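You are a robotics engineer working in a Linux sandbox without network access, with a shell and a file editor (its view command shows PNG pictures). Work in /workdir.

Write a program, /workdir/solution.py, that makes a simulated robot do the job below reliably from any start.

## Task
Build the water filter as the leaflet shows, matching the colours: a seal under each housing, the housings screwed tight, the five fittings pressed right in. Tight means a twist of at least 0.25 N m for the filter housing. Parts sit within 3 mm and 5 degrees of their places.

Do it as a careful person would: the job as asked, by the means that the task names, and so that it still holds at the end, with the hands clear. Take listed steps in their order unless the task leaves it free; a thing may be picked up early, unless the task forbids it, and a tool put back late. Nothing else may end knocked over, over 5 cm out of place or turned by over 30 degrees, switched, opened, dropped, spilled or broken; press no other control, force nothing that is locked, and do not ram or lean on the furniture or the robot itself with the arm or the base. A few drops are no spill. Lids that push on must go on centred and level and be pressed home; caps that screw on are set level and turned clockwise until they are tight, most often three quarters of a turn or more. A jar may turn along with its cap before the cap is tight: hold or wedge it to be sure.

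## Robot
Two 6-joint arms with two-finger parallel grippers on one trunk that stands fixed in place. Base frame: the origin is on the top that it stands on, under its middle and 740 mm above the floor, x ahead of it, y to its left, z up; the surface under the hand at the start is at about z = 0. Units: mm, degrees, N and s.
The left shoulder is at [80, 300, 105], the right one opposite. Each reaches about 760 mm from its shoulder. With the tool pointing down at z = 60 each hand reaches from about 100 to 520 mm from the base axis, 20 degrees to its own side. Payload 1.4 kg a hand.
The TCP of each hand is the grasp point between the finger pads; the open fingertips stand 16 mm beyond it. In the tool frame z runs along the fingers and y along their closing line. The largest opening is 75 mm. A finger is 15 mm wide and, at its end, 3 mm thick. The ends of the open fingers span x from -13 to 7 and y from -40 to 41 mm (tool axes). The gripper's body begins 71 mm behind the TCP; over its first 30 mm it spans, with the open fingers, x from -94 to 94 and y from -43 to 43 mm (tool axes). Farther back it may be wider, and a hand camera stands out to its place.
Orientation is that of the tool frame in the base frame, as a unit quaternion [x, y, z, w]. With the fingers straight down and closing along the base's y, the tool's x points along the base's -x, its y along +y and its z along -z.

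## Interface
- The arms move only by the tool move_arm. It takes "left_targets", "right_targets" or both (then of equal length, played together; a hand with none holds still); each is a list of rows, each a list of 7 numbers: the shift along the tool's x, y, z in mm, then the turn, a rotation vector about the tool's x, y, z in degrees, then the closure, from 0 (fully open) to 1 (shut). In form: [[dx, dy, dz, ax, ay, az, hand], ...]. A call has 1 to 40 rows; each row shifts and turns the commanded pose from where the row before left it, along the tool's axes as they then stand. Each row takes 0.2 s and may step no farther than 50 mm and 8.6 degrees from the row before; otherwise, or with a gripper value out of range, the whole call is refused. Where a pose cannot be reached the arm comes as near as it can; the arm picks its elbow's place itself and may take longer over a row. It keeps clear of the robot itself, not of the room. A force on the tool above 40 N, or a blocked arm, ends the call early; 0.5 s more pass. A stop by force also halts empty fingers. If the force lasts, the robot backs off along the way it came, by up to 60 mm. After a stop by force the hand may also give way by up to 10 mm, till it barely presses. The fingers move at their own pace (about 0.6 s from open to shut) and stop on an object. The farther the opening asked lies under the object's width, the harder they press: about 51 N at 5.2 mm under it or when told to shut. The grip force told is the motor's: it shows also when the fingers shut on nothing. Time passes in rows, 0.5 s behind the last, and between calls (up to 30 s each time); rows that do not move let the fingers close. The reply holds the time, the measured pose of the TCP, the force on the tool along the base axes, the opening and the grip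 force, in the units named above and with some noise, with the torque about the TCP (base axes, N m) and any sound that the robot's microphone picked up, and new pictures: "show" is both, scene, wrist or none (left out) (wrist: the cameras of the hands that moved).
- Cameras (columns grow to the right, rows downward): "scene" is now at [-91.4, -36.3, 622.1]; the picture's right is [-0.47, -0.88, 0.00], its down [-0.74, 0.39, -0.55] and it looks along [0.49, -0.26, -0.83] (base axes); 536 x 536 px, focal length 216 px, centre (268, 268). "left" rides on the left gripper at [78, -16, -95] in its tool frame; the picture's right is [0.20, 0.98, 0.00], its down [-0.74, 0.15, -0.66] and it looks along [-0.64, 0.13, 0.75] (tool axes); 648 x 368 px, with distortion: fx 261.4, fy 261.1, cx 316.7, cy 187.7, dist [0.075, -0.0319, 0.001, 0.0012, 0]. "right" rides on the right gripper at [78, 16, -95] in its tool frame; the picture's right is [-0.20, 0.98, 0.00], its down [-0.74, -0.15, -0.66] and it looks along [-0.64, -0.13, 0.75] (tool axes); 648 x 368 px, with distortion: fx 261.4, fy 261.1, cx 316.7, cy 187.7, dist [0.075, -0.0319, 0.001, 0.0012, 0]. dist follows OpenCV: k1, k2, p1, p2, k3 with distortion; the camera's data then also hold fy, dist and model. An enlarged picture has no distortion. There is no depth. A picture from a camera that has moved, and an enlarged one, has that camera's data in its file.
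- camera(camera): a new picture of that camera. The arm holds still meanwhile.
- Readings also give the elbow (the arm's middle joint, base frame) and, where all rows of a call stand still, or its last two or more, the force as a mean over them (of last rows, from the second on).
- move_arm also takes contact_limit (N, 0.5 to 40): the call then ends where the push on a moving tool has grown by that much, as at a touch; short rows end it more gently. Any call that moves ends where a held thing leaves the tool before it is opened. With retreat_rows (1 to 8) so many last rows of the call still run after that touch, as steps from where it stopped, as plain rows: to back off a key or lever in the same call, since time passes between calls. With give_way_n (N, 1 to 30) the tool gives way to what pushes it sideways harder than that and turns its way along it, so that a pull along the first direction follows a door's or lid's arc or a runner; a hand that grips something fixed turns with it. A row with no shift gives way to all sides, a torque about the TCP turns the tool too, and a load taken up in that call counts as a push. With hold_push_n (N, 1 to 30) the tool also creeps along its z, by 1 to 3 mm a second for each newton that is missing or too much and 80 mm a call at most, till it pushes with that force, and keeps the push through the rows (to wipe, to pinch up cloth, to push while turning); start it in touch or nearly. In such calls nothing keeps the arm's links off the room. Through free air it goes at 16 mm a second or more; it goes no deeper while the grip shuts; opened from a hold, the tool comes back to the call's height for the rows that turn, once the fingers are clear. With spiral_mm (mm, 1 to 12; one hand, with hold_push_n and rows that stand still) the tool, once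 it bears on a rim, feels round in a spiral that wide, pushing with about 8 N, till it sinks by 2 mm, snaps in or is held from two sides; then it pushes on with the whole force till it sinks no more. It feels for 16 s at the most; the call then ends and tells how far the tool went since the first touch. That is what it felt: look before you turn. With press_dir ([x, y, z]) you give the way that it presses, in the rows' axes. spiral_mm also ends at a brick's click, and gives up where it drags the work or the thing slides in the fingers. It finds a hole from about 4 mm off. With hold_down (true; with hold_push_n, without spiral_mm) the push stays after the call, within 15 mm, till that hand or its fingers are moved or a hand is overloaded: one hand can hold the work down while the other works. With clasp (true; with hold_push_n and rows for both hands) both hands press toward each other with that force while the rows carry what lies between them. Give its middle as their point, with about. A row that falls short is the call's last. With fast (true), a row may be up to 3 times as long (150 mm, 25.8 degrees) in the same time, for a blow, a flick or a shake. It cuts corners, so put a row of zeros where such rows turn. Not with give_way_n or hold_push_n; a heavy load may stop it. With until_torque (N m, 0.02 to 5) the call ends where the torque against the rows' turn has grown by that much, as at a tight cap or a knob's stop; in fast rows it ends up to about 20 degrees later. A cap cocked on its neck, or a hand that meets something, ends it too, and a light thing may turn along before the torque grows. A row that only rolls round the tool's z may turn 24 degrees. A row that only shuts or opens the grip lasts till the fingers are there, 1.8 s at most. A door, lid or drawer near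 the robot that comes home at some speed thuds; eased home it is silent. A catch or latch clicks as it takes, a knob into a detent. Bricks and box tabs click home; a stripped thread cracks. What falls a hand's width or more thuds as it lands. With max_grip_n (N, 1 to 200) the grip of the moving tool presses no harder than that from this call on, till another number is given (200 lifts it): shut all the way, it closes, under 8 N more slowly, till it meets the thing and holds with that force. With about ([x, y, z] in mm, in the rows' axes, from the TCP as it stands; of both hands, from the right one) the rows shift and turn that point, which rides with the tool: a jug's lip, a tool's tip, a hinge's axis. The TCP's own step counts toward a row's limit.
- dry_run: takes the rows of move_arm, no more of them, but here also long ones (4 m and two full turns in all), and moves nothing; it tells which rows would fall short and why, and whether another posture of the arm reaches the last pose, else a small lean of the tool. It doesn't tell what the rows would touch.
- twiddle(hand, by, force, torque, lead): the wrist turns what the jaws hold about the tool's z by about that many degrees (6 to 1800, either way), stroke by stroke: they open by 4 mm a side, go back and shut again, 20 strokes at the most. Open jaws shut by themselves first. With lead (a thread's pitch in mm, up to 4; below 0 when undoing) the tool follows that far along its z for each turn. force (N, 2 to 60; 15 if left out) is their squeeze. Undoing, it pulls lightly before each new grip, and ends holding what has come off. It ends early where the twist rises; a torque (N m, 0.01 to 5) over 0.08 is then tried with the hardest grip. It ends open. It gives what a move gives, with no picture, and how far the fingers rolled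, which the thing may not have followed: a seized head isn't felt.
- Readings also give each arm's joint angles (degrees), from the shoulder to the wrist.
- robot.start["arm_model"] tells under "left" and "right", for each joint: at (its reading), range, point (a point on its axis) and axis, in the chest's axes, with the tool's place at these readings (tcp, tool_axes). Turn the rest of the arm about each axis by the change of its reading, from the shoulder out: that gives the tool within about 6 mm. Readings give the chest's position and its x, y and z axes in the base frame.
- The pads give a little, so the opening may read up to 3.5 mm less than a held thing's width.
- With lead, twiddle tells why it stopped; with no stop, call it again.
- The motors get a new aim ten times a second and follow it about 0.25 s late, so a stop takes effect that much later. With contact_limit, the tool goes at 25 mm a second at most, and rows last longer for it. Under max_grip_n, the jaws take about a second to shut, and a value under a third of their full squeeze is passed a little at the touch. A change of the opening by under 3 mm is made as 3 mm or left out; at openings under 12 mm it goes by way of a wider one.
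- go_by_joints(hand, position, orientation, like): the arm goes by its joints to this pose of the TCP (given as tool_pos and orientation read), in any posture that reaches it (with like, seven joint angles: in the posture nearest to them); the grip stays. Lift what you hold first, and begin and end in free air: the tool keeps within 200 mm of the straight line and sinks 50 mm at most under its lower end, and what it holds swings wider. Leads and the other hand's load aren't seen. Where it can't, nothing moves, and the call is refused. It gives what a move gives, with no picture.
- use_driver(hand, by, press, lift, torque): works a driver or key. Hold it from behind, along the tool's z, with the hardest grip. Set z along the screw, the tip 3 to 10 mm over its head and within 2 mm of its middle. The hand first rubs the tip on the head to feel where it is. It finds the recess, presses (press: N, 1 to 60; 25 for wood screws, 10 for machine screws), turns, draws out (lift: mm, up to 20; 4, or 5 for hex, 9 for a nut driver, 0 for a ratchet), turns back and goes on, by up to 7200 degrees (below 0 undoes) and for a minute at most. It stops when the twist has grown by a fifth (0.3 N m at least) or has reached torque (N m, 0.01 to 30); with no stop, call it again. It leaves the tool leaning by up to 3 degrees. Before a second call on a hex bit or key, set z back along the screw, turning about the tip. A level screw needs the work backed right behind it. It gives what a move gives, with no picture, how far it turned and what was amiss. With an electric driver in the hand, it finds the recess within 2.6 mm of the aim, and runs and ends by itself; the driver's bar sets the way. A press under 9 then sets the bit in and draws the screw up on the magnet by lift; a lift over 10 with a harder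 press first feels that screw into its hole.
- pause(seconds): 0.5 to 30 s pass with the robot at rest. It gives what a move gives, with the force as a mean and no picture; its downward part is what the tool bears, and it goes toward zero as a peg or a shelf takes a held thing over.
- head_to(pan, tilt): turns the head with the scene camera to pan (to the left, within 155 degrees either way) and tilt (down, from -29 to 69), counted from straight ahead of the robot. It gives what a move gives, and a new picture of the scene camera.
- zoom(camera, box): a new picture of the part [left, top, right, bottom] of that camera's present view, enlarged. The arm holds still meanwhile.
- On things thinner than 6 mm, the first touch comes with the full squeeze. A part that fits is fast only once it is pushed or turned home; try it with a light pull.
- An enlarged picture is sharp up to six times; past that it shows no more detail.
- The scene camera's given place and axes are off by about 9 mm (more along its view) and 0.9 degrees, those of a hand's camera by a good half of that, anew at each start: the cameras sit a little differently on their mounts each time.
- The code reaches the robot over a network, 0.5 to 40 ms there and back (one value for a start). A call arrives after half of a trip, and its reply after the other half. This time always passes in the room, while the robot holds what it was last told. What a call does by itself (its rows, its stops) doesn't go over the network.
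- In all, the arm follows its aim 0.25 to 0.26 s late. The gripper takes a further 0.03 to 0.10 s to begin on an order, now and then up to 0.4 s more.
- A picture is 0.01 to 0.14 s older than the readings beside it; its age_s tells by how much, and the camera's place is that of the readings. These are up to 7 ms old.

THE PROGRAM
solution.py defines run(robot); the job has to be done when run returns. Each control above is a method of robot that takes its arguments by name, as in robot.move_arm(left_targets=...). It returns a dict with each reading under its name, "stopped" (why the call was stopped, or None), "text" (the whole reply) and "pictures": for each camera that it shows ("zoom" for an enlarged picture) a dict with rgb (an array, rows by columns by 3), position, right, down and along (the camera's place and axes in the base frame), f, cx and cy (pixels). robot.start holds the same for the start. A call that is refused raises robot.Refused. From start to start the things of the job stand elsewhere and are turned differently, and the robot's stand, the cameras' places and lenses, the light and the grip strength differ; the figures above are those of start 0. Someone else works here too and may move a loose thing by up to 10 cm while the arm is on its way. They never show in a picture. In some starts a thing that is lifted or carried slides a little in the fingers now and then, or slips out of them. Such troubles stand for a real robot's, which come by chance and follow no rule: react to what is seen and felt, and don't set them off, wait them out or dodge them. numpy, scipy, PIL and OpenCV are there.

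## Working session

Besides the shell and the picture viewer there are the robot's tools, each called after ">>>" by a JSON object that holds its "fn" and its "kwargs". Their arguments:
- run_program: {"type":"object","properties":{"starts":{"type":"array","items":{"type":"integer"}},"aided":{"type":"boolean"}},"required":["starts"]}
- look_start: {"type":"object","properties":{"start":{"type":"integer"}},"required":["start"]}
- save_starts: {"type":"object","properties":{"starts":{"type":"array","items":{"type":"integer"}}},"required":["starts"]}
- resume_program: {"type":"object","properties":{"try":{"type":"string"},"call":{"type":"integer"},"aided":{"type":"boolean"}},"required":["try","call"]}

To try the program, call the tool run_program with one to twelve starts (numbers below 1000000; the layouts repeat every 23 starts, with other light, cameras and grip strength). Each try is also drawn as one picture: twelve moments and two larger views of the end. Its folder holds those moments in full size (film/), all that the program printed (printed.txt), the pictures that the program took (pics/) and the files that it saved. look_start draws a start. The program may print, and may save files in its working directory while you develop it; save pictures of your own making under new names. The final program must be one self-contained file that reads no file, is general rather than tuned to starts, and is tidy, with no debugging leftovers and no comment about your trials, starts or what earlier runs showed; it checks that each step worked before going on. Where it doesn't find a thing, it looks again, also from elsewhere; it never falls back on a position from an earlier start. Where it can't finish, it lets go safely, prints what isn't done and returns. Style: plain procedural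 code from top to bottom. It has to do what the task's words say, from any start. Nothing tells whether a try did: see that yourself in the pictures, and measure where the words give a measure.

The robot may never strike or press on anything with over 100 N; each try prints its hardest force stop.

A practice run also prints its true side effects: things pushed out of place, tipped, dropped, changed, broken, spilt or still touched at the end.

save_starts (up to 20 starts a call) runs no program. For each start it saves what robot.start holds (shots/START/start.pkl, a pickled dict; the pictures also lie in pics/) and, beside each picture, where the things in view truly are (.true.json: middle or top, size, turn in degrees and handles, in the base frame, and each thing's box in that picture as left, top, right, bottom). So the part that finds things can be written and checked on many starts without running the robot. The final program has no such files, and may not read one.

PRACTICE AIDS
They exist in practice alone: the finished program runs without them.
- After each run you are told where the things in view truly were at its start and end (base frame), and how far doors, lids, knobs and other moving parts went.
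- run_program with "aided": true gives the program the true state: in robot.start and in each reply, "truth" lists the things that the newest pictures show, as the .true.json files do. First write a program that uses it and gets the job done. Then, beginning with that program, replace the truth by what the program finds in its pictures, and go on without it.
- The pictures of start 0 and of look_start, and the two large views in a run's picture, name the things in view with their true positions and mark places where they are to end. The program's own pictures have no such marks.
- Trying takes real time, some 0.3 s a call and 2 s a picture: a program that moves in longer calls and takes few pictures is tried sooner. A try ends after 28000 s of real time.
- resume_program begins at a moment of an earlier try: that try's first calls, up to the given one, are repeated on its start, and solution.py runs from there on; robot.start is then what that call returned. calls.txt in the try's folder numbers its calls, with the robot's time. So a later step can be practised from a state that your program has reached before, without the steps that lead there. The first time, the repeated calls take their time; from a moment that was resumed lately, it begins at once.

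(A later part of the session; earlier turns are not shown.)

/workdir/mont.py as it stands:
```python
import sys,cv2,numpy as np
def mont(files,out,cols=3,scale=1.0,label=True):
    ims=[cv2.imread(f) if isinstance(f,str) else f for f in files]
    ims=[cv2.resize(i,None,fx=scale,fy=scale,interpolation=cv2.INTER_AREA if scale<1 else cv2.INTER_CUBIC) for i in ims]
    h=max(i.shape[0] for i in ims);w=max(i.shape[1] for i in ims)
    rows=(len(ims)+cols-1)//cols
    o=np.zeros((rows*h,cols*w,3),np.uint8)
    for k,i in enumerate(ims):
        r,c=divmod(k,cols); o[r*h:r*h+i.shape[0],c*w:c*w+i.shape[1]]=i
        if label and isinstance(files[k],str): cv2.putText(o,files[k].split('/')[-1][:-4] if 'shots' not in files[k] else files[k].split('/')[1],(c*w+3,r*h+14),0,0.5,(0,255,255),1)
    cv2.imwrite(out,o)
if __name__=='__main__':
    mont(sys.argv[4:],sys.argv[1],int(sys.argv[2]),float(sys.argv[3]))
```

```bash
cd /workdir && cat src/k_*.py src/l_*.py
```

```text
# ---------------------------------------------------------------- picking things up and laying them down

GRIP_FORCE = {'seal': 14, 'yellow': 30, 'black': 30, 'orange': 30, 'housing': 40}


def reach(plan):
    """Brings the open hand in front of the thing and looks at it from there; gives the tool's pose for the grip, if that still suits."""
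    hand, thing, grasp = plan.hand, plan.thing, plan.grasp
    cost = rate_picks(hand, thing, thing.pose, [grasp])[:, 0]
    tool = spun(thing.kind, thing.pose)[cost.argmin()] @ grasp.tool
    approach = inverse(hand, tool @ shift(*grasp.back))[0]
    travel(hand, approach, grasp.opening)
    if not relocate(hand, thing) or now.stale or thing.doubtful:
        return None
    tools = spun(thing.kind, thing.pose) @ grasp.tool
    change = untwist(inv(tool) @ tools)
    again = rate_picks(hand, thing, thing.pose, [grasp])[:, 0]
    again[(size(change[:, :3]) > 12) | (size(change[:, 3:]) > 20 * DEG)] = np.inf
    if again.min() > 1.3 * cost.min() + 4:
        return None
    if size(now.arms[hand].q - approach) > .1:
        travel(hand, inverse(hand, tools[again.argmin()] @ shift(*grasp.back))[0])
    return tools[again.argmin()]


def draw_out(hand):
    """Draws the spout out of the rack, leaning it to the rack's middle so that it does not jam; tells whether the rack stayed."""
    arm, rack = now.arms[hand], things_of('rack')[0]
    start, (foot, axis) = arm.tool, (arm.tool @ arm.in_hand)[:3, [3, 2]].T
    for lean in (4.5, 8, 2, 11):
        tilt = np.cross(axis, UP + lean * DEG * unit((rack.pose[:3, 3] - foot) * [1, 1, 0]))
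        tool = shift(*foot) @ twist([0, 0, 0, *tilt]) @ shift(*-foot) @ start
        drive(hand, line(hand, raised(tool, 3)), 4)
        drive(hand, line(hand, raised(tool, LIFT)), 6)
        p = observe(hand, rack)
        _, T = max((settle('rack', raised(rack.pose, height), p, [12, 8, 5, 3, 2, 1], (15, 15, play, play / 2, play / 2, 8))
                    for height, play in ((0, 1), (0, 10), (18, 10))), key=lambda fit: fit[0])
        print('  drawn', len(now.log), lean, f'{_:.2f}', apply(T, (*RACK_HOLES[0][:2], 0)))  #dbg
        if apply(T, (*RACK_HOLES[0][:2], 0))[2] < 10:
            return True
        drive(hand, line(hand, start), 6)
    return False


def pick(plan, tool):
    """Grips the thing, lifts it and checks that it came along."""
    hand, thing, grasp = plan.hand, plan.thing, plan.grasp
    arm = now.arms[hand]
    thing.trouble[hand] += 2
    pinpoint(hand, tool @ shift(*grasp.back * .8), tool, (0, 0, 0), 1.5)
    drive(hand, line(hand, tool), 8, still=2)
    if short_of(hand, tool) > 2.8 and learn_sag(hand, inverse(hand, tool)[0], .6):
        drive(hand, line(hand, tool), 8, still=2)
    print('  at', len(now.log), (inv(tool) @ arm.tool)[:3, 3], arm.force)  #dbg
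    if short_of(hand, tool) > 7:
        print(f'Something is in the way to the {thing.kind}')
    else:
        if thing.kind == 'seal':
            drive(hand, line(hand, raised(tool, -2.5)), 5, press=3.5, still=2)
        grip(hand, 0, GRIP_FORCE.get(thing.kind, 55))
    print('  grip', len(now.log), arm.opening, grasp.width, (inv(tool) @ arm.tool)[:3, 3], arm.force)  #dbg
    if arm.closure < 1 or arm.opening < 3 or abs(arm.opening - grasp.width) > 7 and not grasp.odd:
        grip(hand, grasp.opening)
        drive(hand, line(hand, tool @ shift(*grasp.back)), 12)
        require(False, f'the fingers missed the {thing.kind}')
    in_hand = twist(untwist(inv(arm.tool) @ tool) * [1, 0, 1, 0, 1, 0]) @ inv(grasp.tool)
    arm.held, arm.in_hand, arm.grasp, arm.width = thing, in_hand, grasp, arm.opening
    arm.doubts, source, thing.pose = 2 * grasp.odd - 2 * (thing.kind == 'spout'), thing.pose, None
    if thing.kind != 'spout' or source[2, 2] < .9 or not things_of('rack'):
        drive(hand, line(hand, raised(tool, LIFT)), 10)
    elif not draw_out(hand):
        let_go(hand)
        require(False, 'the spout is stuck in the rack')
    p = observe(hand)
    if not p['held']:
        arm.held, thing.pose = None, source
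        relocate(hand, thing)
        require(False, f'the {thing.kind} did not come along')
    thing.trouble[hand] -= 2


def check_hold(hand, p):
    """Notices a thing that has left the fingers."""
    arm = now.arms[hand]
    thing = arm.held
    if not p['held']:
        forget(thing, arm.tool[:3, 3] * [1, 1, 0])
        arm.held = None
        require(False, f'the {thing.kind} has slipped out')


def present_grasp(hand):
    arm = now.arms[hand]
    return SimpleNamespace(**dict(vars(arm.grasp), tool=inv(arm.in_hand), width=max(arm.opening, 4.7)))


def let_go(hand):
    """Opens the fingers as far as there is room, and backs off."""
    arm = now.arms[hand]
    thing, tool, solids = arm.held, arm.tool, obstacles(hand)
    thing.pose, arm.held = tool @ arm.in_hand, None
    openings = np.minimum(max(arm.opening, 5) + np.array([11, 16, 21]), 75)
    roomy = [opening for opening in openings if clearance(hand, arm.q[None], hand_balls(hand, opening), solids).min() > 5]
    grip(hand, max(roomy, default=openings[0]))
    drive(hand, line(hand, tool @ shift(*arm.grasp.back)), 10)
    return thing


def lay_down(hand, seat):
    """Lays the held thing where it can be gripped anew for its seat; failing that, as it hangs from the fingers."""
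    arm = now.arms[hand]
    m, options = SHAPES[arm.held.kind], [(hand, [present_grasp(hand)], np.zeros(1))]
    down = turn(1, np.pi)
    hanging = raised(down, 3 - lowest(down, carried(hand) + [0, 0, 0, 1])) @ arm.in_hand
    plan = (plan_relay(arm.held, seat, options, RELAY_COST + 2, m['rests'][:2])
            or plan_relay(arm.held, seat, options, 50, [hanging]))
    require(plan, f'there is no room to lay the {arm.held.kind} down')
    print('  LAY', len(now.log), f'{plan.cost:.1f}', plan.place[:3, 3], plan.place[:3, 2])  #dbg
    travel(hand, inverse(hand, raised(plan.place, LIFT) @ inv(arm.in_hand))[0])
    check_hold(hand, observe(hand))
    tool = plan.place @ inv(arm.in_hand)
    drive(hand, line(hand, raised(tool, -1.5 - np.clip(lowest(tool, carried(hand)), -8, 8))), 7, still=2)
    thing = let_go(hand)
    thing.pose = plan.place
    relocate(hand, thing)


def fetch(kind, seat):
    """Picks up a loose thing of this kind, the one that is easiest to bring to the seat; gives the plan for it."""
    for _ in range(6):
        review(overview(picture(order('camera', camera='scene')['pictures']['scene'])))
        if now.stale:
            rescan()
            search(3)
        if all(thing.seat for thing in things_of(kind)):
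            search(12)
        for thing in things_of(kind):
            if thing.doubtful:
                look_into(thing)
        loose = [thing for thing in things_of(kind) if not thing.seat]
        require(loose, f'no {kind} is to be found')
        plan = plan_fetch(loose, seat)
        require(plan, f'the {kind} cannot be reached')
        print('PLAN', len(now.log), kind, f'{plan.cost:.1f}', plan.hand, middle(plan.thing), 'relay' * (plan.place is not None), 'odd' * plan.grasp.odd, inv(plan.grasp.tool)[:3, 2], inv(plan.grasp.tool)[:3, 3], plan.grasp.back)  #dbg
        tool = reach(plan)
        if tool is not None:
            pick(plan, tool)
            return plan
    require(False, f'the {kind} does not keep still')


# ---------------------------------------------------------------- mounting things on the base

TIGHT = .34  # N m of twist beyond that of free turning
MISSES = np.mgrid[-4:4.1:.25, -4:4.1:.25, :1].reshape(3, -1).T  # where an opening may be, from where it appears to be
TURNING = dict(GRASPS, housing=np.array([
    SimpleNamespace(tool=G, width=width, opening=opening, cost=cost, back=np.zeros(3)) for height in (97, 88, 76)
    for G, width, opening, cost in across(56, (height,), (0,), spare=14, leans=range(-60, 61, 15), cost=(97 - height) / 20)]))


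def seat_for(kind, colour):
    """A thing's place on the base, with heights counted from there.

    turned counts a housing's steps of ten degrees.
    It is brought in at rise, meets the rim unless it is centred to within play, is in once it is below inside,
    and is lowered to short with the given push.
    """
    if kind in SOCKETS:
        pose, heights, push = SOCKETS[kind][0] @ shift(0, 0, SOCKET_TOP - 15), (24, 15, 11, 1.5, 1.1), 9
    else:
        pose = NECKS[colour] @ shift(0, 0, DECK)
        heights, push = {'seal': ((28, 15, 18, 13, 1.6), 0), 'housing': ((104, 15, 13.2, 10, 1.6), 4)}.get(kind, ((32, 23, 12, 0, 2.4), 2))
    return SimpleNamespace(kind=kind, colour=colour, pose=pose, push=push, thing=None, hand=None,
                           sits=False, snapped=False, tight=False, turned=0, **dict(zip(('rise', 'rim', 'inside', 'short', 'play'), heights)))


def offset_from(hand, seat):
    """Looks at the held thing over its seat; gives the seat's place and the thing's offset from it."""
    arm, p = now.arms[hand], observe(hand)
    require(p['held'], f'the {seat.kind} has slipped out')
    require(p['base seen'] or p['base shown'] < .2, 'the base is not to be seen')
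    place = (p['base'] @ seat.pose)[:3, 3]
    print('  off', len(now.log), f"base {p['base score']:.2f}", place - (now.base @ seat.pose)[:3, 3], (arm.tool @ arm.in_hand)[:3, 3] - place, (arm.tool @ arm.in_hand)[:2, 2] / DEG, arm.force)  #dbg
    return place, (arm.tool @ arm.in_hand)[:3, 3] - place


def push_home(hand, seat, tool):
    """Pushes the fitting that the hand holds harder and harder, till it snaps in."""
    arm, q, push = now.arms[hand], inverse(hand, tool)[0], 16
    for _ in range(7):
        seat.snapped = seat.snapped or 'snap' in drive(hand, [q], 5, press=push, still=2)['text']
        print('  push', len(now.log), f'{push:.0f}', seat.snapped, (inv(tool) @ now.arms[hand].tool)[:3, 3], now.arms[hand].force)  #dbg
        if seat.snapped or size(arm.force) > 35 or push > 36:
            break
        push += min(4.5, 36.5 - size(arm.force))
    drive(hand, [q], 12, press=1)


def insert(hand, seat, spin):
    """Lowers the held thing into its seat, trying other spots as long as it meets the rim."""
    arm, fitting = now.arms[hand], seat.kind in SOCKETS
    odds, aim, drift = np.exp(-(size(MISSES) / 2.2) ** 2), np.zeros(3), np.zeros(3)
    catches = np.exp(-(size(MISSES[:, None] - MISSES) / seat.play) ** 4)

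    def tool_at(height):
        facing = arm.tool @ arm.in_hand if SHAPES[seat.kind]['round'] else now.base @ seat.pose @ spin
        return shift(*place + aim - drift + height * UP) @ turn(2, np.arctan2(facing[1, 0], facing[0, 0])) @ inv(arm.in_hand)

    planned = arm.in_hand
    place, off = offset_from(hand, seat)
    require(size(apply(arm.in_hand @ inv(planned), [(0, 0, 0), (0, 0, -60)]) - [(0, 0, 0), (0, 0, -60)]).max() < 9,
            f'the {seat.kind} has slid in the fingers')
    if seat.kind == 'housing':
        pinpoint(hand, tool_at(seat.rise), tool_at(seat.rise - 12), arm.in_hand[:3, 3], 2)
        drive(hand, line(hand, tool_at(78)), 8, still=2)
        require(short_of(hand, tool_at(78)) < 10, 'the housing has caught on the cartridge')
    for _ in range(12 if fitting else 4 if seat.kind == 'seal' else 7):
        drive(hand, line(hand, tool_at(seat.rim + 8)), 10, still=2)
        place, off = offset_from(hand, seat)
        pinpoint(hand, tool_at(seat.rim + 4), tool_at(seat.rim - 6), arm.in_hand[:3, 3], seat.play * .6)
        path = line(hand, tool_at(seat.short - 1))
        seat.snapped = 'snap' in drive(hand, [*path, path[-1]], 5, press=[0] * len(path) + [seat.push], still=2)['text']
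        place, off = offset_from(hand, seat)
        if seat.snapped or off[2] < seat.inside and size(off[:2]) < (2 if seat.kind == 'seal' else 5):
            break
        require(off[2] < seat.rim + 7, f'something is in the way of the {seat.kind}')
        drive(hand, line(hand, tool_at(seat.rim + 3)), 10)
        ray = place + off - (arm.tool @ arm.eye)[:3, 3]
        odds *= 1 - .8 * np.exp(-(size(MISSES - off * [1, 1, 0]) / seat.play) ** 4)
        odds *= np.exp(-(size(MISSES + ray * [1, 1, 0] * np.clip(seat.rim - off[2], -2, 2) / ray[2]) / 4) ** 2)
        aim, drift = MISSES[(catches @ odds).argmax()], np.clip(drift + .5 * (off - aim) * [1, 1, 0], -4, 4)
        print('  MISS', len(now.log), 'next', aim, drift)  #dbg
    else:
        require(seat.kind == 'seal', f'the {seat.kind} does not go in')
    aim, drift = np.zeros((2, 3)) if fitting else (aim, drift)
    if fitting and rate_pushes(hand, arm.tool @ arm.in_hand, [present_grasp(hand)])[0] < 8:
        push_home(hand, seat, tool_at(0))
    elif seat.push:
        drive(hand, line(hand, tool_at(off[2] + 1))[-1:], 12)


def measure(seat):
    """The seated thing's pose from its seat, as the hand's camera shows it from here or else from nearby; None if it is not seen."""
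    thing, play = seat.thing, .3 if seat.kind in SOCKETS else 1
    facing = levelled(inv(now.base) @ thing.pose)[:3, :3]
    for view in range(4):
        if view:
            seat.hand = stand_off(seat.hand, thing)
        p = observe(seat.hand, thing)
        T = p['base'] @ seat.pose
        T[:3, :3] = T[:3, :3] @ facing
        yaws = [0] if SHAPES[thing.kind]['round'] else range(-40 - 40 * view, 41 + 40 * view, 10)
        guesses = [raised(T, height) @ turn(2, yaw * DEG) for height in (0, 6, 12) for yaw in yaws]
        score, S = max((settle(thing.kind, S, p, [4, 2.5, 1.5, 1], (play, play, 4, 1, 1, 20)) for S in guesses), key=lambda fit: fit[0])
        found = inv(p['base'] @ seat.pose) @ S
        now.notes.append(('fit', len(now.log), thing.kind, inv(p['pose']) @ S, score))  #dbg
        print('  measured', len(now.log), f"{score:.2f} base {p['base score']:.2f}", untwist(found) * [1, 1, 1, 57, 57, 57])  #dbg
        if score > .45 and p['base seen']:
            thing.pose = now.base @ seat.pose @ shift(0, 0, found[2, 3]) @ turn(2, untwist(levelled(found))[5])
            return found
    return None


def holder():
    return next((hand for hand, arm in now.arms.items() if arm.held), None)


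def still_outside(hand, seat):
    """Whether the hand still holds the thing and has not got it into its seat."""
    arm, p = now.arms[hand], observe(hand)
    off = (arm.tool @ arm.in_hand - p['base'] @ seat.pose)[:3, 3]
    return p['held'] and not seat.snapped and (off[2] > seat.inside or size(off[:2]) > 8)


def bring(seat):
    """Brings a thing to its seat, by way of the table where it has to be gripped anew, and lets go of it there."""
    for _ in range(5):
        plan = None if holder() else fetch(seat.kind, seat)
        hand = holder()
        arm = now.arms[hand]
        cost = rate_seats(hand, arm.held, seat, [present_grasp(hand)])[:, 0]
        if arm.doubts < 2 and cost.min() < (40 if plan is None or plan.place is None else 2):
            break
        lay_down(hand, seat)
    require(arm.held, f'the {seat.kind} cannot be brought to its place')
    spin = SPINS[cost.argmin()]
    print('SEAT', len(now.log), seat.kind, f'{cost.min():.1f}', cost.argmin() * 15)  #dbg
    checkpoint('held ' + seat.kind)  #dbg
    arm.doubts += 1
    travel(hand, inverse(hand, raised(now.base @ seat.pose @ spin, seat.rise + 4) @ inv(arm.in_hand))[0])
    if not attempt(insert, hand, seat, spin) and still_outside(hand, seat):
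        arm.held.trouble[hand] += 1.5
        drive(hand, line(hand, raised(arm.tool, max(5, seat.rise + seat.pose[2, 3] - (arm.tool @ arm.in_hand)[2, 3]))), 10)
        require(False, f'the {seat.kind} has to be brought in anew')
    arm.held.seat, seat.thing, seat.hand = seat, arm.held, hand
    let_go(hand)


def unseat(seat, complaint):
    """Takes a thing that turns out not to be in its seat for a loose one again."""
    thing = seat.thing
    thing.seat = seat.thing = None
    seat.sits, seat.turned = False, 0
    relocate(seat.hand, thing)
    require(False, complaint)


def mount(seat):
    """Puts a thing in its seat and checks how it sits."""
    if not seat.thing:
        bring(seat)
    found = measure(seat)
    height = found[2, 3] if found is not None else 0 if seat.kind in SOCKETS else np.inf
    if not seat.snapped and height > (13.3 if seat.kind == 'housing' else 11 if seat.kind in SOCKETS else 3):
        unseat(seat, f'the {seat.kind} does not sit right')
    seat.sits = True
    checkpoint('mounted ' + seat.kind)  #dbg


def plan_stroke(thing, angles):
    """The hand and grasp that can best turn a seated thing, and through which of the angles."""
    grasps, best = TURNING[thing.kind], (np.inf,)
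    for hand in hands():
        cost = rate_holds(hand, thing, thing.pose @ turn(2, angles), grasps, 0)
        for first in range(36 if thing.kind == 'housing' else 1):
            total = (np.maximum.accumulate(cost[first:])[1:] / 2 + [grasp.cost for grasp in grasps] + thing.trouble[hand]
                     + 2.5 * angles[-1] / (angles[first + 1:, None] - angles[first]))
            last, g = np.unravel_index(total.argmin(), total.shape)
            best = min(best, (total.min(), hand, grasps[g], angles[first:first + last + 2]), key=lambda plan: plan[0])
    require(len(best) > 1, f'the {thing.kind} cannot be turned')
    print('STROKE', len(now.log), f'{best[0]:.1f}', best[1], inv(best[2].tool)[:3, 2], inv(best[2].tool)[:3, 3], best[3][[0, -1]] / DEG)  #dbg
    return best[1:]


def close_in(hand, thing, grasp, angles):
    """Brings the open fingers round a seated thing; gives the postures that turn it through the angles."""
    tools = thing.pose @ turn(2, angles) @ grasp.tool
    path = np.array(way_out(hand, inverse(hand, tools[0])[0], hand_balls(hand, grasp.opening), obstacles(hand)))
    was = now.base @ thing.seat.pose
    travel(hand, path[-1], grasp.opening)
    drive(hand, path[-1:], 8)
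    correction = shift(*(observe(hand)['base'] @ thing.seat.pose - was)[:3, 3])
    require(size(correction[:3, 3]) < 9, 'the base has moved')
    drive(hand, inverse(hand, correction @ forward(hand, path[::-1]))[0], 9, still=2)
    return inverse(hand, correction @ tools)[0]


def tighten(seat):
    """Screws a housing down, stroke by stroke, till the twist rises, and checks that it has come down."""
    thing = seat.thing
    hand, grasp, angles = plan_stroke(thing, -10 * DEG * np.arange(61))
    arm, stroke, seat.hand = now.arms[hand], close_in(hand, thing, grasp, angles), hand
    felt, squeeze, limit, at = [.06] * 3, 26, seat.turned + 200, 0
    while felt[-1] < np.median(felt) + TIGHT and seat.turned < limit:
        if at == 0:
            grip(hand, 0, squeeze)
            require(abs(arm.opening - grasp.width) < 6, 'the fingers missed the housing')
        some = stroke[at + 1:at + (4 if seat.turned < 75 else 2)]
        drive(hand, some, 15, press=squeeze / 6, max_grip_n=squeeze)
        at, seat.turned = at + len(some), seat.turned + len(some)
        felt.append(arm.torque[2])
        print('  turn', len(now.log), seat.turned, (inv(forward(hand, some[-1])) @ arm.tool)[:3, 3], arm.force, (arm.torque * 100).round(), arm.opening)  #dbg
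        if felt[-1] > np.median(felt) + TIGHT / 2:
            squeeze = min(squeeze + 10, 56)
        if at == len(stroke) - 1 and felt[-1] < np.median(felt) + TIGHT:
            drive(hand, some[-1:], 15, still=0)
            grip(hand, grasp.opening)
            drive(hand, stroke[::-1], 28, still=2)
            at = 0
    drive(hand, stroke[at:at + 1], 15, still=0)
    grip(hand, grasp.opening)
    withdraw(hand)
    found = measure(seat)
    require(seat.turned < limit and (found is None or found[2, 3] < 8), 'the housing is not tight')
    seat.tight = True


def press(seat):
    """Grips a fitting anew that has not snapped into its socket yet, and pushes it home."""
    thing, options = seat.thing, []
    poses, grasps = spun(thing.kind, thing.pose), GRASPS[thing.kind]
    for hand in hands():
        cost = rate_holds(hand, thing, poses, grasps, 0) + rate_pushes(hand, poses, grasps) + [grasp.cost for grasp in grasps]
        options.append((cost.min() + thing.trouble[hand], hand, *np.unravel_index(cost.argmin(), cost.shape)))
    cost, hand, spin, g = min(options)
    print('PRESS', len(now.log), f'{cost:.1f}', hand, inv(grasps[g].tool)[:3, 2], inv(grasps[g].tool)[:3, 3])  #dbg
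    require(cost < np.inf, f'the {thing.kind} cannot be pressed')
    thing.trouble[hand] += 4
    seat.hand = hand
    q = close_in(hand, thing, grasps[g], np.array([spin * 15 * DEG]))[0]
    grip(hand, 0, 55)
    gripped = now.arms[hand].opening > 3
    if gripped:
        push_home(hand, seat, raised(forward(hand, q), (now.base @ seat.pose - thing.pose)[2, 3]))
    grip(hand, grasps[g].opening)
    withdraw(hand)
    found = measure(seat)
    if found is None and not gripped:
        unseat(seat, f'the {thing.kind} is not in its socket')
    require(seat.snapped or found is not None and found[2, 3] < 1.5, f'the {thing.kind} is not pressed home')
    seat.snapped = True


def align(seat):
    """Turns a fitting in its socket till it points as the leaflet shows."""
    thing = seat.thing
    for _ in range(9):
        found = measure(seat)
        require(found is not None, f'the {thing.kind} is not to be seen')
        angle = -untwist(found)[5]
        if abs(angle) < 2.2 * DEG:
            return
        seat.hand, grasp, angles = plan_stroke(thing, np.linspace(0, angle, 2 + int(abs(angle) / (10 * DEG))))
        stroke = close_in(seat.hand, thing, grasp, angles)
        grip(seat.hand, 0)
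        drive(seat.hand, stroke, 8, press=1, still=2)
        thing.pose = thing.pose @ turn(2, angles[-1])
        grip(seat.hand, grasp.opening)
        withdraw(seat.hand)
    require(False, f'the {thing.kind} does not point the right way')
```

```bash
cd /workdir && cat src/z_*.py; cat dev/M.py; cat dev/debug.py; cat dev/sum.py
```

```text
# ---------------------------------------------------------------- the job

def recover():
    """Notes the approach that failed, gets both hands clear and finds out whether they still hold anything."""
    now.failures.append(now.goal)
    for hand, arm in now.arms.items():
        if size(arm.q - PARK) > .15:
            if arm.held:
                attempt(check_hold, hand, observe(hand))
            elif arm.closure == 1:
                attempt(grip, hand, min(arm.opening + 12, 75))
            attempt(withdraw, hand)


def complete(seat):
    """Does what is left to do at a seat."""
    if not seat.sits:
        mount(seat)
    if seat.kind == 'housing' and not seat.tight:
        tighten(seat)
    if seat.kind in SOCKETS and not seat.snapped:
        press(seat)
    if not SHAPES[seat.kind]['round']:
        align(seat)


def plan_job():
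    """The seats in the leaflet's order; of the necks, the one farthest from the arms comes first."""
    necks = sorted(NECKS, key=lambda colour: -min(size((now.base @ NECKS[colour])[:2, 3] - (60, y)) for y in (-300, 300)))
    fittings = [seat_for(kind, SOCKETS[kind][1]) for kind in ('bung', 'gauge', 'elbow', 'spout', 'knob')]
    now.seats = [seat_for(kind or colour, colour) for kind in ('seal', None, 'housing') for colour in necks] + fittings
    now.seats += [seat for seat in fittings if not SHAPES[seat.kind]['round']]  # a last look at which way they point


def build():
    while now.seats:
        setbacks = 0
        while not attempt(complete, now.seats[0]):
            recover()
            setbacks += 1
            require(len(now.log) < 2600, 'too long')  #dbg
            require(setbacks < 10, f'giving up on the {now.seats[0].kind}')
        seat = now.seats[0]  #dbg
        now.seats, now.failures = now.seats[1:], []
        checkpoint('done ' + seat.kind)  #dbg


def prepare():
    survey()
    calibrate()
    search(8)
    plan_job()
    checkpoint('prepared')  #dbg


def run(robot):
    wake(robot)
    if attempt(prepare):
        attempt(build)
        for seat in now.seats:
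            print(f'Not done: the {seat.kind} at the {seat.colour} seat')
    else:
        print('Not done: nothing has been built')
    if holder():
        attempt(lay_down, holder(), now.seats[0])
    for hand in SIDE:
        attempt(park, hand)
import sys,zlib,traceback,glob,pickle,time,json;sys.path.insert(0,'/workdir')
for _f in sorted(glob.glob('/workdir/src/*.py')): exec(compile(open(_f).read(),_f,'exec'))
from mont import mont
np.set_printoptions(precision=2,suppress=True,linewidth=200)
def runlog(d): return pickle.load(open(d+'/log.pkl','rb'))
def runpic(d,L,i,cam):
    p=dict(L[i][2]['pictures'][cam]);f=f'{d}/pics/{i:03d}_{cam}.png';p['rgb']=cv2.imread(f)[...,::-1].copy();return p
def old_survey(d):
    L=runlog(d);sc=runpic(d,L,2,'scene');n=[i for i,l in enumerate(L) if l[0]=='camera'][0]
    big=cv2.resize(sc['rgb'],None,fx=4,fy=4,interpolation=cv2.INTER_CUBIC)
    for i in range(3,n):
        u,v=L[i][1]['box'][:2];t=runpic(d,L,i,'zoom')['rgb'];o=big[4*v:4*v+536,4*u:4*u+536];o[:]=np.clip(t*(o.mean((0,1))/t.mean((0,1))),0,255)
    b=np.array([L[i][1]['box'] for i in range(3,n)])*4;u,v=b[:,:2].min(0);U,V=b[:,2:].max(0)
    return dict(sc,rgb=big[v:V,u:U].copy(),f=sc['f']*4,cx=sc['cx']*4-u,cy=sc['cy']*4-v),L[n][2]['truth']
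SURV=sorted(glob.glob('/workdir/runs/00[89]_start*'))
KIND={'filter base':'base','seal ring':'seal','sediment cartridge':'yellow','carbon cartridge':'black','resin cartridge':'orange','filter housing':'housing','inlet elbow':'elbow','pressure gauge':'gauge','drain bung':'bung','tap knob':'knob','swan spout':'spout'}
def show(p,g=1.4): return np.clip(p['image'][...,::-1]*g,0,255).astype(np.uint8)
def paint(im,p,m,Tc,col=(0,255,255),z=1,screens=()):
    c=outline(m,Tc,p,600)
    for u in (pixel(p,apply(Tc,c['points']))+.5)*z-.5: cv2.circle(im,tuple(np.round(u).astype(int).tolist()),1 if z>1 else 0,col,-1)
def crop(p,m,Tc,n=260,screens=(),pad=1.4):
    uv=pixel(p,apply(Tc,m['faces'].reshape(-1,3)));w=min(np.ptp(uv,axis=0).max()*pad,700);c=(uv.min(0)+uv.max(0))/2;z=n/w
    A=np.array([[z,0,n/2-z*c[0]],[0,z,n/2-z*c[1]]]);im=cv2.warpAffine(show(p),A,(n,n),flags=cv2.INTER_CUBIC)
    for u in pixel(p,apply(Tc,outline(m,Tc,p,150)['points'])): cv2.circle(im,tuple(np.round(A@np.r_[u,1]).astype(int).tolist()),1,(0,255,255),-1)
    return im
PAL=np.array([(150,120,90),(255,255,255),(0,0,0),(0,0,220),(0,130,255),(0,230,230),(90,150,190),(0,170,0),(255,50,0),(255,200,120)],np.uint8)
def load(path):
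    vars(now).update(pickle.loads(zlib.decompress(open(path,'rb').read())));now.log=[];now.notes=[]
def looks_of(run):
    d=glob.glob(f'/workdir/runs/{run}*')[0];log,notes=pickle.load(open(d+'/log.pkl','rb'))
    looks=[n for n in notes if n[0]=='look'];files=sorted(glob.glob(d+'/pics/*_right.png')+glob.glob(d+'/pics/*_left.png'),key=lambda f:int(f.split('/')[-1].split('_')[0]))[-len(looks):]
    for n,fn in zip(looks,files):
        p=picture(dict(n[8],rgb=cv2.imread(fn)[...,::-1].copy()));p['screens'].append(screen(p,apply(inv(n[4]),hand_faces(n[5]))));p['pose']=n[3];p['n']=n[2];p['note']=n
        yield p
def sheet(ims,k):
    ims=list(ims);ims+=[ims[0]*0]*(-len(ims)%k);cv2.imwrite('/tmp/a.png',np.vstack([np.hstack(ims[i:i+k]) for i in range(0,len(ims),k)]))
def checkpoint(name=''): pass
def states(d): return sorted(glob.glob(d+'/state_*.pkl'),key=lambda f:int(f.split('_')[-1][:-4]))
def state_before(d,n):
    fs=states(d);ok=[f for f in fs if int(f.split('_')[-1][:-4])<=n];load(ok[-1] if ok else fs[0]);return (ok or fs)[-1 if ok else 0]
def at(run,n):
    d=glob.glob('/workdir/runs/'+run+'*')[0];f=state_before(d,n)
    log,notes=pickle.load(open(d+'/log.pkl','rb'))
    for l in log[max(0,n-40):n]:
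        if l: take_readings(l[2])
    for t in now.things: vars(t).setdefault('doubtful',False)
    for a in now.arms.values(): vars(a).setdefault('width',a.opening)
    vars(now).setdefault('failures',[]);now.log=[None]*n
    return f


import pickle, time, traceback, zlib
cv2.setNumThreads(1)
np.set_printoptions(precision=1, suppress=True, linewidth=200)


def state():
    d = {k: v for k, v in vars(now).items() if k not in ('robot', 'log', 'notes')}
    if 'scene' in d:
        d['scene'] = {k: v for k, v in d['scene'].items() if k not in ('image', 'screens', 'known')}
    return zlib.compress(pickle.dumps(d), 1)


def checkpoint(name=''):
    n = len(now.log)
    open(f'state_{n}.pkl', 'wb').write(state())
    print('==', n, name, 'cpu %.0f' % time.process_time(), 't %.0f' % max([l[2].get('time_s', 0) for l in now.log if l] + [0]), flush=True)


def dump():
    pickle.dump((now.log, now.notes), open('log.pkl', 'wb'))


def restore(robot, path):
    vars(now).update(pickle.loads(zlib.decompress(open(path, 'rb').read())))
    now.robot, now.notes = robot, []
    vars(now).setdefault('stale', False), vars(now).setdefault('failures', []), vars(now).setdefault('goal', ('right', np.eye(4)))
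    [vars(t).setdefault('doubtful', t.kind == 'housing' and not t.seat and t.pose is not None) for t in now.things], [vars(a).setdefault('width', a.opening) for a in now.arms.values()]
    for seat in now.seats:
        vars(seat).update(vars(seat_for(seat.kind, seat.colour)), **{k: v for k, v in vars(seat).items() if k in ('thing', 'snapped', 'turned', 'hand', 'sits', 'tight')})
    now.log = [None] * int(path.split('_')[-1][:-4])
    take_readings(robot.start)


def quietly(job):
    """Sends the debug prints to trace.txt and shows only the setbacks."""
    import sys
    out, sys.stdout = sys.stdout, open('trace.txt', 'w', buffering=1)
    try:
        job()
    except BaseException:
        print('CRASH', ' | '.join(l.strip() for l in traceback.format_exc().splitlines() if not set(l) <= set(' ~^'))[-600:])
    finally:
        sys.stdout = out
        dump()
        lines = [l for l in open('trace.txt') if l.startswith(('Setback', 'Not done', 'CRASH'))]
        print(''.join([l[9:] for l in lines if l.startswith('Setback')][:6] + [l for l in lines if l.startswith('Not')][:1] + [l for l in lines if l.startswith('CRASH')]), 'calls', len(now.log), 'cpu %.0f' % time.process_time())


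if 'run' in globals():
    real_run = run

    def run(robot):
        quietly(lambda: real_run(robot))
# usage: sum.py RUN : the setbacks of each try in short
import sys,glob,re
for d in sorted(glob.glob(f'/workdir/runs/{sys.argv[1]}*')):
    L=open(d+'/trace.txt').read().split('\n');out=[];last=None
    for i,l in enumerate(L):
        if l.startswith('Setback'):
            t=l[9:].replace('the ','');n=L[i+1].split()[1]
            if 'brought in anew' in t: continue
            t=re.sub(r'in row \d+ \(\w+ hand\): ','',t)
            if t==last: out[-1]+='+'
            else: out.append(f'{n} {t}')
            last=t
        elif l.startswith('==') and 'done' in l: out.append('['+l.split()[3][:3]+l.split()[1]+']');last=None
        elif l.startswith('CRASH'): out.append(l)
    print(d.split('_')[-1],'; '.join(out).replace(']; [',' '),'\n')
```

```bash
cd /workdir && for d in runs/043_*; do echo -n "$d "; grep '^==' $d/trace.txt | tail -1 | tr '\n' ' '; ls $d/pics | grep -c png | tr '\n' ' '; stat -c '%y' $d/trace.txt $d/state_*.pkl | sort | sed -n '1p;$p' | cut -c12-19 | tr '\n' ' '; echo; done; python -c "import pyflakes" ; python dev/sum.py 043 | cut -c1-700
```

```text
runs/043_start23 == 1023 done spout cpu 256 t 2150 249 08:19:30 09:16:02 
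runs/043_start24 == 494 held housing cpu 101 t 1064 145 08:21:34 08:47:46 
runs/043_start25 == 1142 done spout cpu 280 t 2574 249 08:21:55 09:28:16 
runs/043_start26 == 875 held spout cpu 171 t 1761 348 08:19:58 09:41:06 
runs/043_start27 == 839 held spout cpu 160 t 1740 241 08:21:05 09:19:03 
runs/043_start28 == 747 done housing cpu 213 t 1645 185 08:23:12 09:03:33 
runs/043_start29 == 719 done housing cpu 140 t 1480 291 08:21:17 09:09:35 
runs/043_start30 == 599 done housing cpu 123 t 1278 176 08:20:02 08:49:27 
runs/043_start31 == 122 held seal cpu 121 t 353 202 08:23:41 08:43:27 
runs/043_start32 == 483 held housing cpu 233 t 1124 164 08:23:55 08:45:15 
runs/043_start33 == 31 prepared cpu 28 t 70 31 08:18:35 08:18:49 
runs/043_start34 == 1818 held elbow cpu 741 t 3968 544 08:19:07 09:47:17 
start23 [sea69 sea90 sea109 ora131 yel175 bla198 hou315]; 452 right arm could not reach a place; [hou463]; 491 base is not to be seen+; [hou621]; 714 left arm was stopped arm was blocked; [bun736 gau773]; 800 there is no clear way+; [elb857 spo937 kno996 elb1007]; 1011 there is no clear way++; [spo1023] 

start24 [sea80 sea102 sea123 yel164 bla188 ora214 hou332 hou465]; 542 housing does not sit right; 553 housing cannot be reached++++++++; 561 giving up on housing 

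start25 [sea77 sea97 sea116 ora140 yel162 bla185 hou302]; 336 housing has caught on cartridge+; [hou492]; 539 base is not to be seen+; 571 left arm could not reach a place; [hou692 bun749 gau811 elb896 spo966]; 1023 left arm was stopped arm was blocked++++++; 1103 right arm was stopped force on tool passed its limit at 42 N (readings are from after stop); 1115 left arm was stopped arm was blocked; [kno1136 elb1139 spo1142] 

start26 [sea69 sea88 sea107 yel128 bla159 ora182 hou300 hou435 hou577 bun648 gau683 elb771]; 871 spout does not go in+; 1050 spout cannot be brought to its place++; 1308 spout cannot be reached++++; 1314 giving up on spout 

start27 [sea90 sea109 sea129 ora150 bla194 yel217 hou336]; 365 housing has slid in fingers; [hou473]; 520 base is not to be seen+++; [hou679 bun724 gau750]; 794 left arm was stopped arm was blocked; [elb824]; 835 spout has slid in fingers; 926 something is in way of spout; 947 spout cannot be reached+++++++; 954 giving up on spout 

start28 [sea83 sea105 sea125 yel145 bla171 ora192 hou309]; 341 base is not to be seen+++; [hou533]; 574 housing has caught on cartridge+; [hou747]; 755 fingers missed bung; 761 bung cannot be reached++++++++; 770 giving up on bung 

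start29 [sea72 sea92 sea111 yel134 bla157 ora178 hou302]; 333 base is not to be seen+++; 413 housing has caught on cartridge+; [hou553 hou719]; 779 bung does not keep still+; 869 fingers missed bung+++; 914 right hand did not get to its place; 924 fingers missed bung++; 962 giving up on bung 

start30 [sea70 sea91]; 99 right arm was stopped held thing left tool; 100 seal has slipped out; 143 fingers missed seal++; [sea203 yel227 bla249 ora275]; 287 housing has slid in fingers; [hou419 hou599]; 617 fingers missed housing; 626 housing cannot be reached++++++++; 636 giving up on housing 

start31 27 right arm was stopped arm was blocked; [sea91 sea111]; 123 right arm was stopped held thing left tool; 124 seal has slipped out; 174 no seal is to be found++++++++; 478 giving up on seal 

start32 [sea86 sea105 sea125 yel149 bla174 ora196 hou316]; 345 left arm was stopped held thing left tool; 349 housing has slipped out; 386 base is not to be seen+; 396 there is no clear way; 457 base is not to be seen++; 489 there is no clear way+; 499 giving up on housing 

start33 32 seal cannot be reached+++++++++; 41 giving up on seal 

start34 [sea68 sea87 sea106 ora130 bla152]; 171 right arm was stopped arm was blocked (forearm on something outside); [yel212 hou350]; 385 housing has caught on cartridge; 391 base is not to be seen; 416 housing has caught on cartridge+; 450 left arm was stopped held thing left tool; 451 housing has slipped out; 469 housing cannot be reached; [hou634]; 697 base is not to be seen+; [hou829 bun895 gau924]; 1061 elbow cannot be brought to its place+++++++; 1814 base is not to be seen+; 1824 giving up on elbow 
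Traceback (most recent call last):
  File "<string>", line 1, in <module>
    import pyflakes
ModuleNotFoundError: No module named 'pyflakes'
```

```bash
cd /workdir && cat src/c_*.py
```

```text
# ---------------------------------------------------------------- pictures

def camera_pose(raw):
    pose = shift(*raw['position'])
    pose[:3, :3] = Rotation.from_matrix(np.c_[raw['right'], raw['down'], raw['along']]).as_matrix()
    return pose


def picture(raw):
    """An undistorted picture with a colour label for each pixel; 'busy' marks edges and 'known' what has been accounted for."""
    rgb, f, centre = raw['rgb'], raw['f'], np.array([raw['cx'], raw['cy']]) - .5
    if 'dist' in raw:
        lens, ideal = (np.array([[f, 0, centre[0]], [0, fy, centre[1]], [0, 0, 1]]) for fy in (raw['fy'], f))
        maps = cv2.initUndistortRectifyMap(lens, np.array(raw['dist'], float), None, ideal, rgb.shape[1::-1], cv2.CV_32FC1)
        rgb = cv2.remap(rgb, *maps, cv2.INTER_CUBIC, borderMode=cv2.BORDER_REPLICATE)
    image = cv2.GaussianBlur(rgb.astype('f'), (0, 0), .7)
    log = np.log(cv2.GaussianBlur(image, (0, 0), .7) + 4)
    tint = np.dstack([log[..., 0] - log[..., 1], log[..., 2] - log[..., 1], log.max(2)])
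    some, table = tint[::4, ::4].reshape(-1, 3), np.array([-.28, .11, 4.7], 'f')
    for _ in range(3):
        like = (size(some[:, :2] - table[:2]) < .1) & (some[:, 2] > 4.1)
        if like.mean() > .06:
            table = (np.median(some[like], 0) * 3 + [-.28, .11, 4.7]).astype('f') / 4
    u, v, light = cv2.split(tint - table)
    label, best = np.zeros(u.shape, np.uint8), np.full(u.shape, np.inf, 'f')
    for k, (u0, v0, dark, bright) in enumerate(TINTS.values()):
        miss = (u - u0) ** 2 + (v - v0) ** 2 + (light - np.clip(light, dark, bright)) ** 2
        label[miss < best] = k
        best = np.minimum(best, miss)
    steep = np.sqrt((cv2.Sobel(image, -1, 1, 0) ** 2 + cv2.Sobel(image, -1, 0, 1) ** 2).sum(2)) / 8
    busy = cv2.GaussianBlur(np.clip((steep - 1.5 * np.median(steep)) / 3, 0, 1), (0, 0), 1)
    return dict(image=image, label=label, busy=busy, f=f, centre=centre, pose=camera_pose(raw),
                screens=[], known=np.zeros_like(label), shadow=np.zeros_like(label))


def pixel(p, points):
    return points[..., :2] / np.maximum(points[..., 2:], 1) * p['f'] + p['centre']


def labels(p, uv, layer='label'):
    flat = uv.reshape(len(uv), -1, 2).astype('f')
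    return cv2.remap(p[layer], flat, None, cv2.INTER_NEAREST).reshape(uv.shape[:-1])


def in_view(p, uv, border=4):
    return ((uv > border) & (uv < np.array(p['label'].shape[::-1]) - 1 - border)).all(-1)


def on_plane(p, uv, z):
    """Where the rays through the pixels uv come down to the height z."""
    ray = np.concatenate([(uv - p['centre']) / p['f'], np.ones(uv.shape[:-1] + (1,))], -1) @ p['pose'][:3, :3].T
    return p['pose'][:3, 3] + ray * (z - p['pose'][2, 3]) / np.minimum(ray[..., 2:], -1e-3)


def screen(p, faces):
    """Those of the faces, given in the camera's frame, that can hide something: their planes and boxes."""
    normal = np.cross(faces[:, 2] - faces[:, 0], faces[:, 3] - faces[:, 1])
    level = (normal * faces[:, 0]).sum(1)
    front = (level < 0) & (faces[..., 2].max(1) > 1)
    faces, uv = faces[front], pixel(p, faces[front])
    sides = np.cross(faces, np.roll(faces, -1, 1))
    return np.concatenate([normal[front, None], sides], 1), level[front], uv.min(1), uv.max(1)


def hidden(p, points, screens):
    """Which points, given in the camera's frame, lie behind one of the screens."""
    behind, uv, nearer = np.zeros(len(points), bool), pixel(p, points), points - .4 * unit(points)
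    for planes, level, low, high in screens:
        near = (low < uv.max(0, initial=0)).all(1) & (high > uv.min(0, initial=9999)).all(1)
        if near.any():
            reach = (planes[near].reshape(-1, 3) @ nearer.T).reshape(near.sum(), 5, -1)
            behind |= ((reach[:, 0] < level[near, None]) & (reach[:, 1:].max(1) <= 0)).any(0)
    return behind


def outline(m, T, p, count=220):
    """Points on the visible edges of mesh m at pose T in the camera's frame, with their outward normals."""
    facing = ((inv(T)[:3, 3] - m['faces'][:, 0]) * m['normal']).sum(1) > 0
    one, other = facing[m['one']], facing[m['other']]
    edge = np.nonzero((one != other) | (one & m['crease']))[0]
    a, b = apply(T, m['start'][edge]), apply(T, m['end'][edge])
    along = pixel(p, b) - pixel(p, a)
    ends = np.r_[0, np.cumsum(size(along) * (a[:, 2] > 15) * (b[:, 2] > 15) * in_view(p, pixel(p, (a + b) / 2), -300))]
    step = np.clip(ends[-1] / count, 2.5, 9 if count > 100 else 99)
    marks = np.arange(step / 2, ends[-1], step)
    k = np.searchsorted(ends, marks) - 1
    edge, points = edge[k], a[k] + ((marks - ends[k]) / (ends[k + 1] - ends[k]))[:, None] * (b - a)[k]
    normal = unit(along[k])[:, ::-1] * [-1, 1] * np.where(one[edge], 1, -1)[:, None]
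    own = ~hidden(p, points, [screen(p, apply(T, m['faces'][facing]))])
    seen = own & in_view(p, pixel(p, points)) & ~hidden(p, points, p['screens'] if count > 100 else [])
    edge = edge[seen]
    return dict(points=apply(inv(T), points[seen]), normal=normal[seen], rim=(one != other)[edge], step=step,
                colour=m['colour'][np.where(one, m['one'], m['other'])[edge]], share=seen.sum() / max(own.sum(), 1))


def likeness(p, colour, uv):
    """How well the pixels uv suit the colours; chrome is told by the many edges of what it mirrors."""
    return labels(p, uv, 'busy') if colour.min() == CHROME else MATCH[colour, labels(p, uv)]


def find_edges(p, uv, c, reach):
    """For each point of an outline: the offset to the likeliest edge across it, and how sure that is."""
    h, chrome = max(.5, reach / 14), c['colour'].min() == CHROME
    s = np.arange(-reach - 2 * h, reach + 2.1 * h, h)
    line = (uv[:, None] + c['normal'][:, None] * s[:, None]).astype('f')
    aside = (c['normal'][:, None, ::-1] * [1, -1]).astype('f')
    values = sum(cv2.remap(p['image'], line + k * aside, None, cv2.INTER_LINEAR, borderMode=cv2.BORDER_REPLICATE) for k in (-1, 0, 1))
    slope = size(values[:, 2:] - values[:, :-2]) / (6 * h)
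    depth = c['normal'][:, None] * (4 if chrome else max(2, reach / 5))
    inside, outside = (likeness(p, c['colour'][:, None], line[:, 2:-2] + k * depth) for k in (-1, 1))
    if chrome:
        fit = (.3 + inside) * (1.3 - outside) / np.sqrt(np.maximum(slope[:, 1:-1], 12))
        inside = (.6 + .4 * inside) * (1 - .3 * outside)
    else:
        fit = (.12 + .88 * inside) * (1 - .4 * outside * c['rim'][:, None])
    peak = (slope[:, 1:-1] >= slope[:, :-2]) & (slope[:, 1:-1] > slope[:, 2:])
    best = (np.sqrt(slope[:, 1:-1]) * peak * fit * np.exp(-(s[2:-2] / reach) ** 2)).argmax(1)
    row = np.arange(len(best))
    before, at, after = (slope[row, best + k] for k in range(3))
    offset = s[best + 2] + h * np.clip(.5 * (before - after) / np.minimum(before - 2 * at + after, -1e-6), -1, 1)
    return offset, np.clip((at - 1.2) / 4, 0, 1) * peak[row, best] * (.2 + .8 * inside[row, best])


def belief(T, centre, spread, spins=False):
    """Information on a thing's own twist, from spreads (mm, degrees) along the axes that T is given in."""
    R = T[:3, :3]
    A = np.block([[R, R @ np.cross(np.eye(3), centre).T], [np.zeros((3, 3)), R]])
    A[:, 5] *= not spins
    A /= (np.array(spread) * [1, 1, 1, DEG, DEG, DEG])[:, None]
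    return A.T @ A


def track(m, T, p, reaches, prior=np.zeros((6, 6)), believed=None):
    """Fits mesh m to the picture's edges, from pose T in the camera's frame; reaches are search widths in mm.

    Returns the pose, the share of the outline that was found, and the information on the pose.
    """
    believed, score, info = T if believed is None else believed, 0., np.zeros((6, 6))
    for reach in reaches:
        c = outline(m, T, p)
        if len(c['points']) < 12:
            return T, 0., np.zeros((6, 6))
        points, normal = c['points'], c['normal']
        at = apply(T, points)
        scale = p['f'] / np.median(at[:, 2])
        offset, sure = find_edges(p, pixel(p, at), c, max(reach * scale, 2))
        target = (pixel(p, at) * normal).sum(1) + offset
        slack = max(.7, m['rough'] * scale, reach * scale / 4)
        for _ in range(4):
            at = apply(T, points)
            miss = target - (pixel(p, at) * normal).sum(1)
            pull = np.c_[normal, -(normal * at[:, :2]).sum(1) / at[:, 2]] * p['f'] / at[:, 2:] @ T[:3, :3]
            J = np.c_[pull, np.cross(points, pull)]
            weight = sure / (1 + (miss / slack) ** 2) ** 2
            JW = J.T * weight * min(1, c['step'] / 4) / (1 + (.3 * scale) ** 2)
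            info = JW @ J
            damping = np.diag([.02] * 3 + [100] * 3)
            T = T @ twist(np.linalg.solve(info + prior + damping, JW @ miss - prior @ untwist(inv(believed) @ T)))
        score = np.average(sure * np.exp(-(miss / slack / 1.5) ** 2), weights=1 + c['rim'])
    return T, score * min(1, .4 + .6 * c['share'] / m['enough']), info


def settle(kind, T, p, reaches, spread=(50, 50, .5, 1, 1, 90)):
    """Fits a thing that rests near the pose T; poses are in the base frame."""
    m, view = SHAPES[kind], inv(p['pose'])
    T, score, _ = track(m, view @ T, p, reaches, belief(T, m['centre'], spread, m['round']))
    return score, p['pose'] @ T


def agreement(p, kind, T):
    """How much of a thing at the pose T the picture would show, and which share of that has the thing's colour."""
    m, S = SHAPES[kind], inv(p['pose']) @ T
    points = apply(S, m['faces'].mean(1))
    uv = pixel(p, points)[None]
    facing = m['area'] * np.maximum(-(unit(points) * (m['normal'] @ S[:3, :3].T)).sum(1), 0)
    shown = facing * (in_view(p, uv) & (labels(p, uv, 'shadow') == 0))[0] * (points[:, 2] > 30) * ~hidden(p, points, p['screens'])
    return shown.sum() / facing.sum(), likeness(p, m['colour'], uv)[0] @ shown / max(shown.sum(), 1)


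def patches(m, key, p, near, within):
    """Groups of pixels where a thing's anchor may be, going by its colour."""
    mask = (p['busy'] > .6 if key == CHROME else (MATCH[key] == 1)[p['label']]) > p['known']
    mask = cv2.morphologyEx(mask.astype(np.uint8), cv2.MORPH_OPEN, np.ones((8, 8) if key == CHROME else (3, 3), np.uint8))
    _, groups, stats, middles = cv2.connectedComponentsWithStats(mask)
    spots = on_plane(p, middles, m['anchor'][2] / 2)
    scales = p['f'] / np.maximum(apply(inv(p['pose']), spots)[:, 2], 30)
    areas = stats[1:, 4] / scales[1:] ** 2
    for k in np.nonzero((areas > m['least']) & (areas < 30 * m['reach'] ** 2))[0] + 1:
        v, u = np.nonzero(groups[stats[k, 1]:, stats[k, 0]:][:stats[k, 3], :stats[k, 2]] == k)
        area = np.zeros(stats[k, 3:1:-1], np.uint8)
        cv2.fillConvexPoly(area, cv2.convexHull(np.c_[u, v].astype(np.int32)), 1)
        step = max(1, int(m['grain'] * scales[k] * .8))
        uv = np.argwhere(area[::step, ::step])[:, ::-1] * step + stats[k, :2]
        uv = uv[size(on_plane(p, uv, m['anchor'][2] / 2)[:, :2] - near[:2]) < within + m['anchor'][2] / 2]
        for piece in np.array_split(uv, 1 + len(uv) // 800)[:4]:
            if len(piece):
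                yield piece


def detect(kind, p, near, within, floor=0, tries=8, loose=.5):
    """Likely poses of a thing in a picture, with their scores, the best first."""
    m, view, guesses = SHAPES[kind], inv(p['pose']), []
    for uv in [uv for key in m['keys'] for uv in patches(m, key, p, near, within)]:
        for rest in raised(np.array(m['rests']), floor):
            steps = 1 if m['round'] and abs(rest[2, 2]) > .99 else int(np.clip(m['reach'] * 3 / m['grain'], 18, 72))
            spots = on_plane(p, uv, apply(rest, m['anchor'])[2])
            middle = spots.mean(0)
            moves = ((spots - middle) @ view[:3, :3].T)[:, None]
            for yaw in np.arange(steps) * 2 * np.pi / steps:
                T = turn(2, yaw) @ rest
                T = shift(*middle - apply(T, m['anchor'])) @ T
                c = outline(m, view @ T, p, 70)
                if c['rim'].sum() > 10:
                    at = (apply(view @ T, c['points']) + moves).astype('f')
                    edge, depth = pixel(p, at), c['normal'] * m['grain'] * .7 * p['f'] / at[0, 0, 2]
                    inside, outside = (likeness(p, c['colour'], edge + k * depth) for k in (-1, 1))
                    fit = np.maximum(inside * (1 - .7 * outside * c['rim']), .4 * labels(p, edge - depth, 'known')).mean(1)
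                    guesses.append((fit.max(), shift(*spots[fit.argmax()] - middle) @ T))
    found, tried = [], []
    for fit, T in sorted(guesses, key=lambda g: -g[0]):
        if fit < .25 or len(tried) >= tries:
            break
        close = [S for S in tried if size(apply(S, m['centre']) - apply(T, m['centre'])) < m['reach'] * .6]
        if len(close) < 4 and all(size(untwist(inv(S) @ T)[3:]) > 25 * DEG for S in close):
            tried.append(T)
            found.append(settle(kind, T, p, m['grain'] * np.array([2.2, 1.5, 1, .6, .3]), (50, 50, loose, loose, loose, 90)))
    return sorted(found, key=lambda g: -g[0])
```

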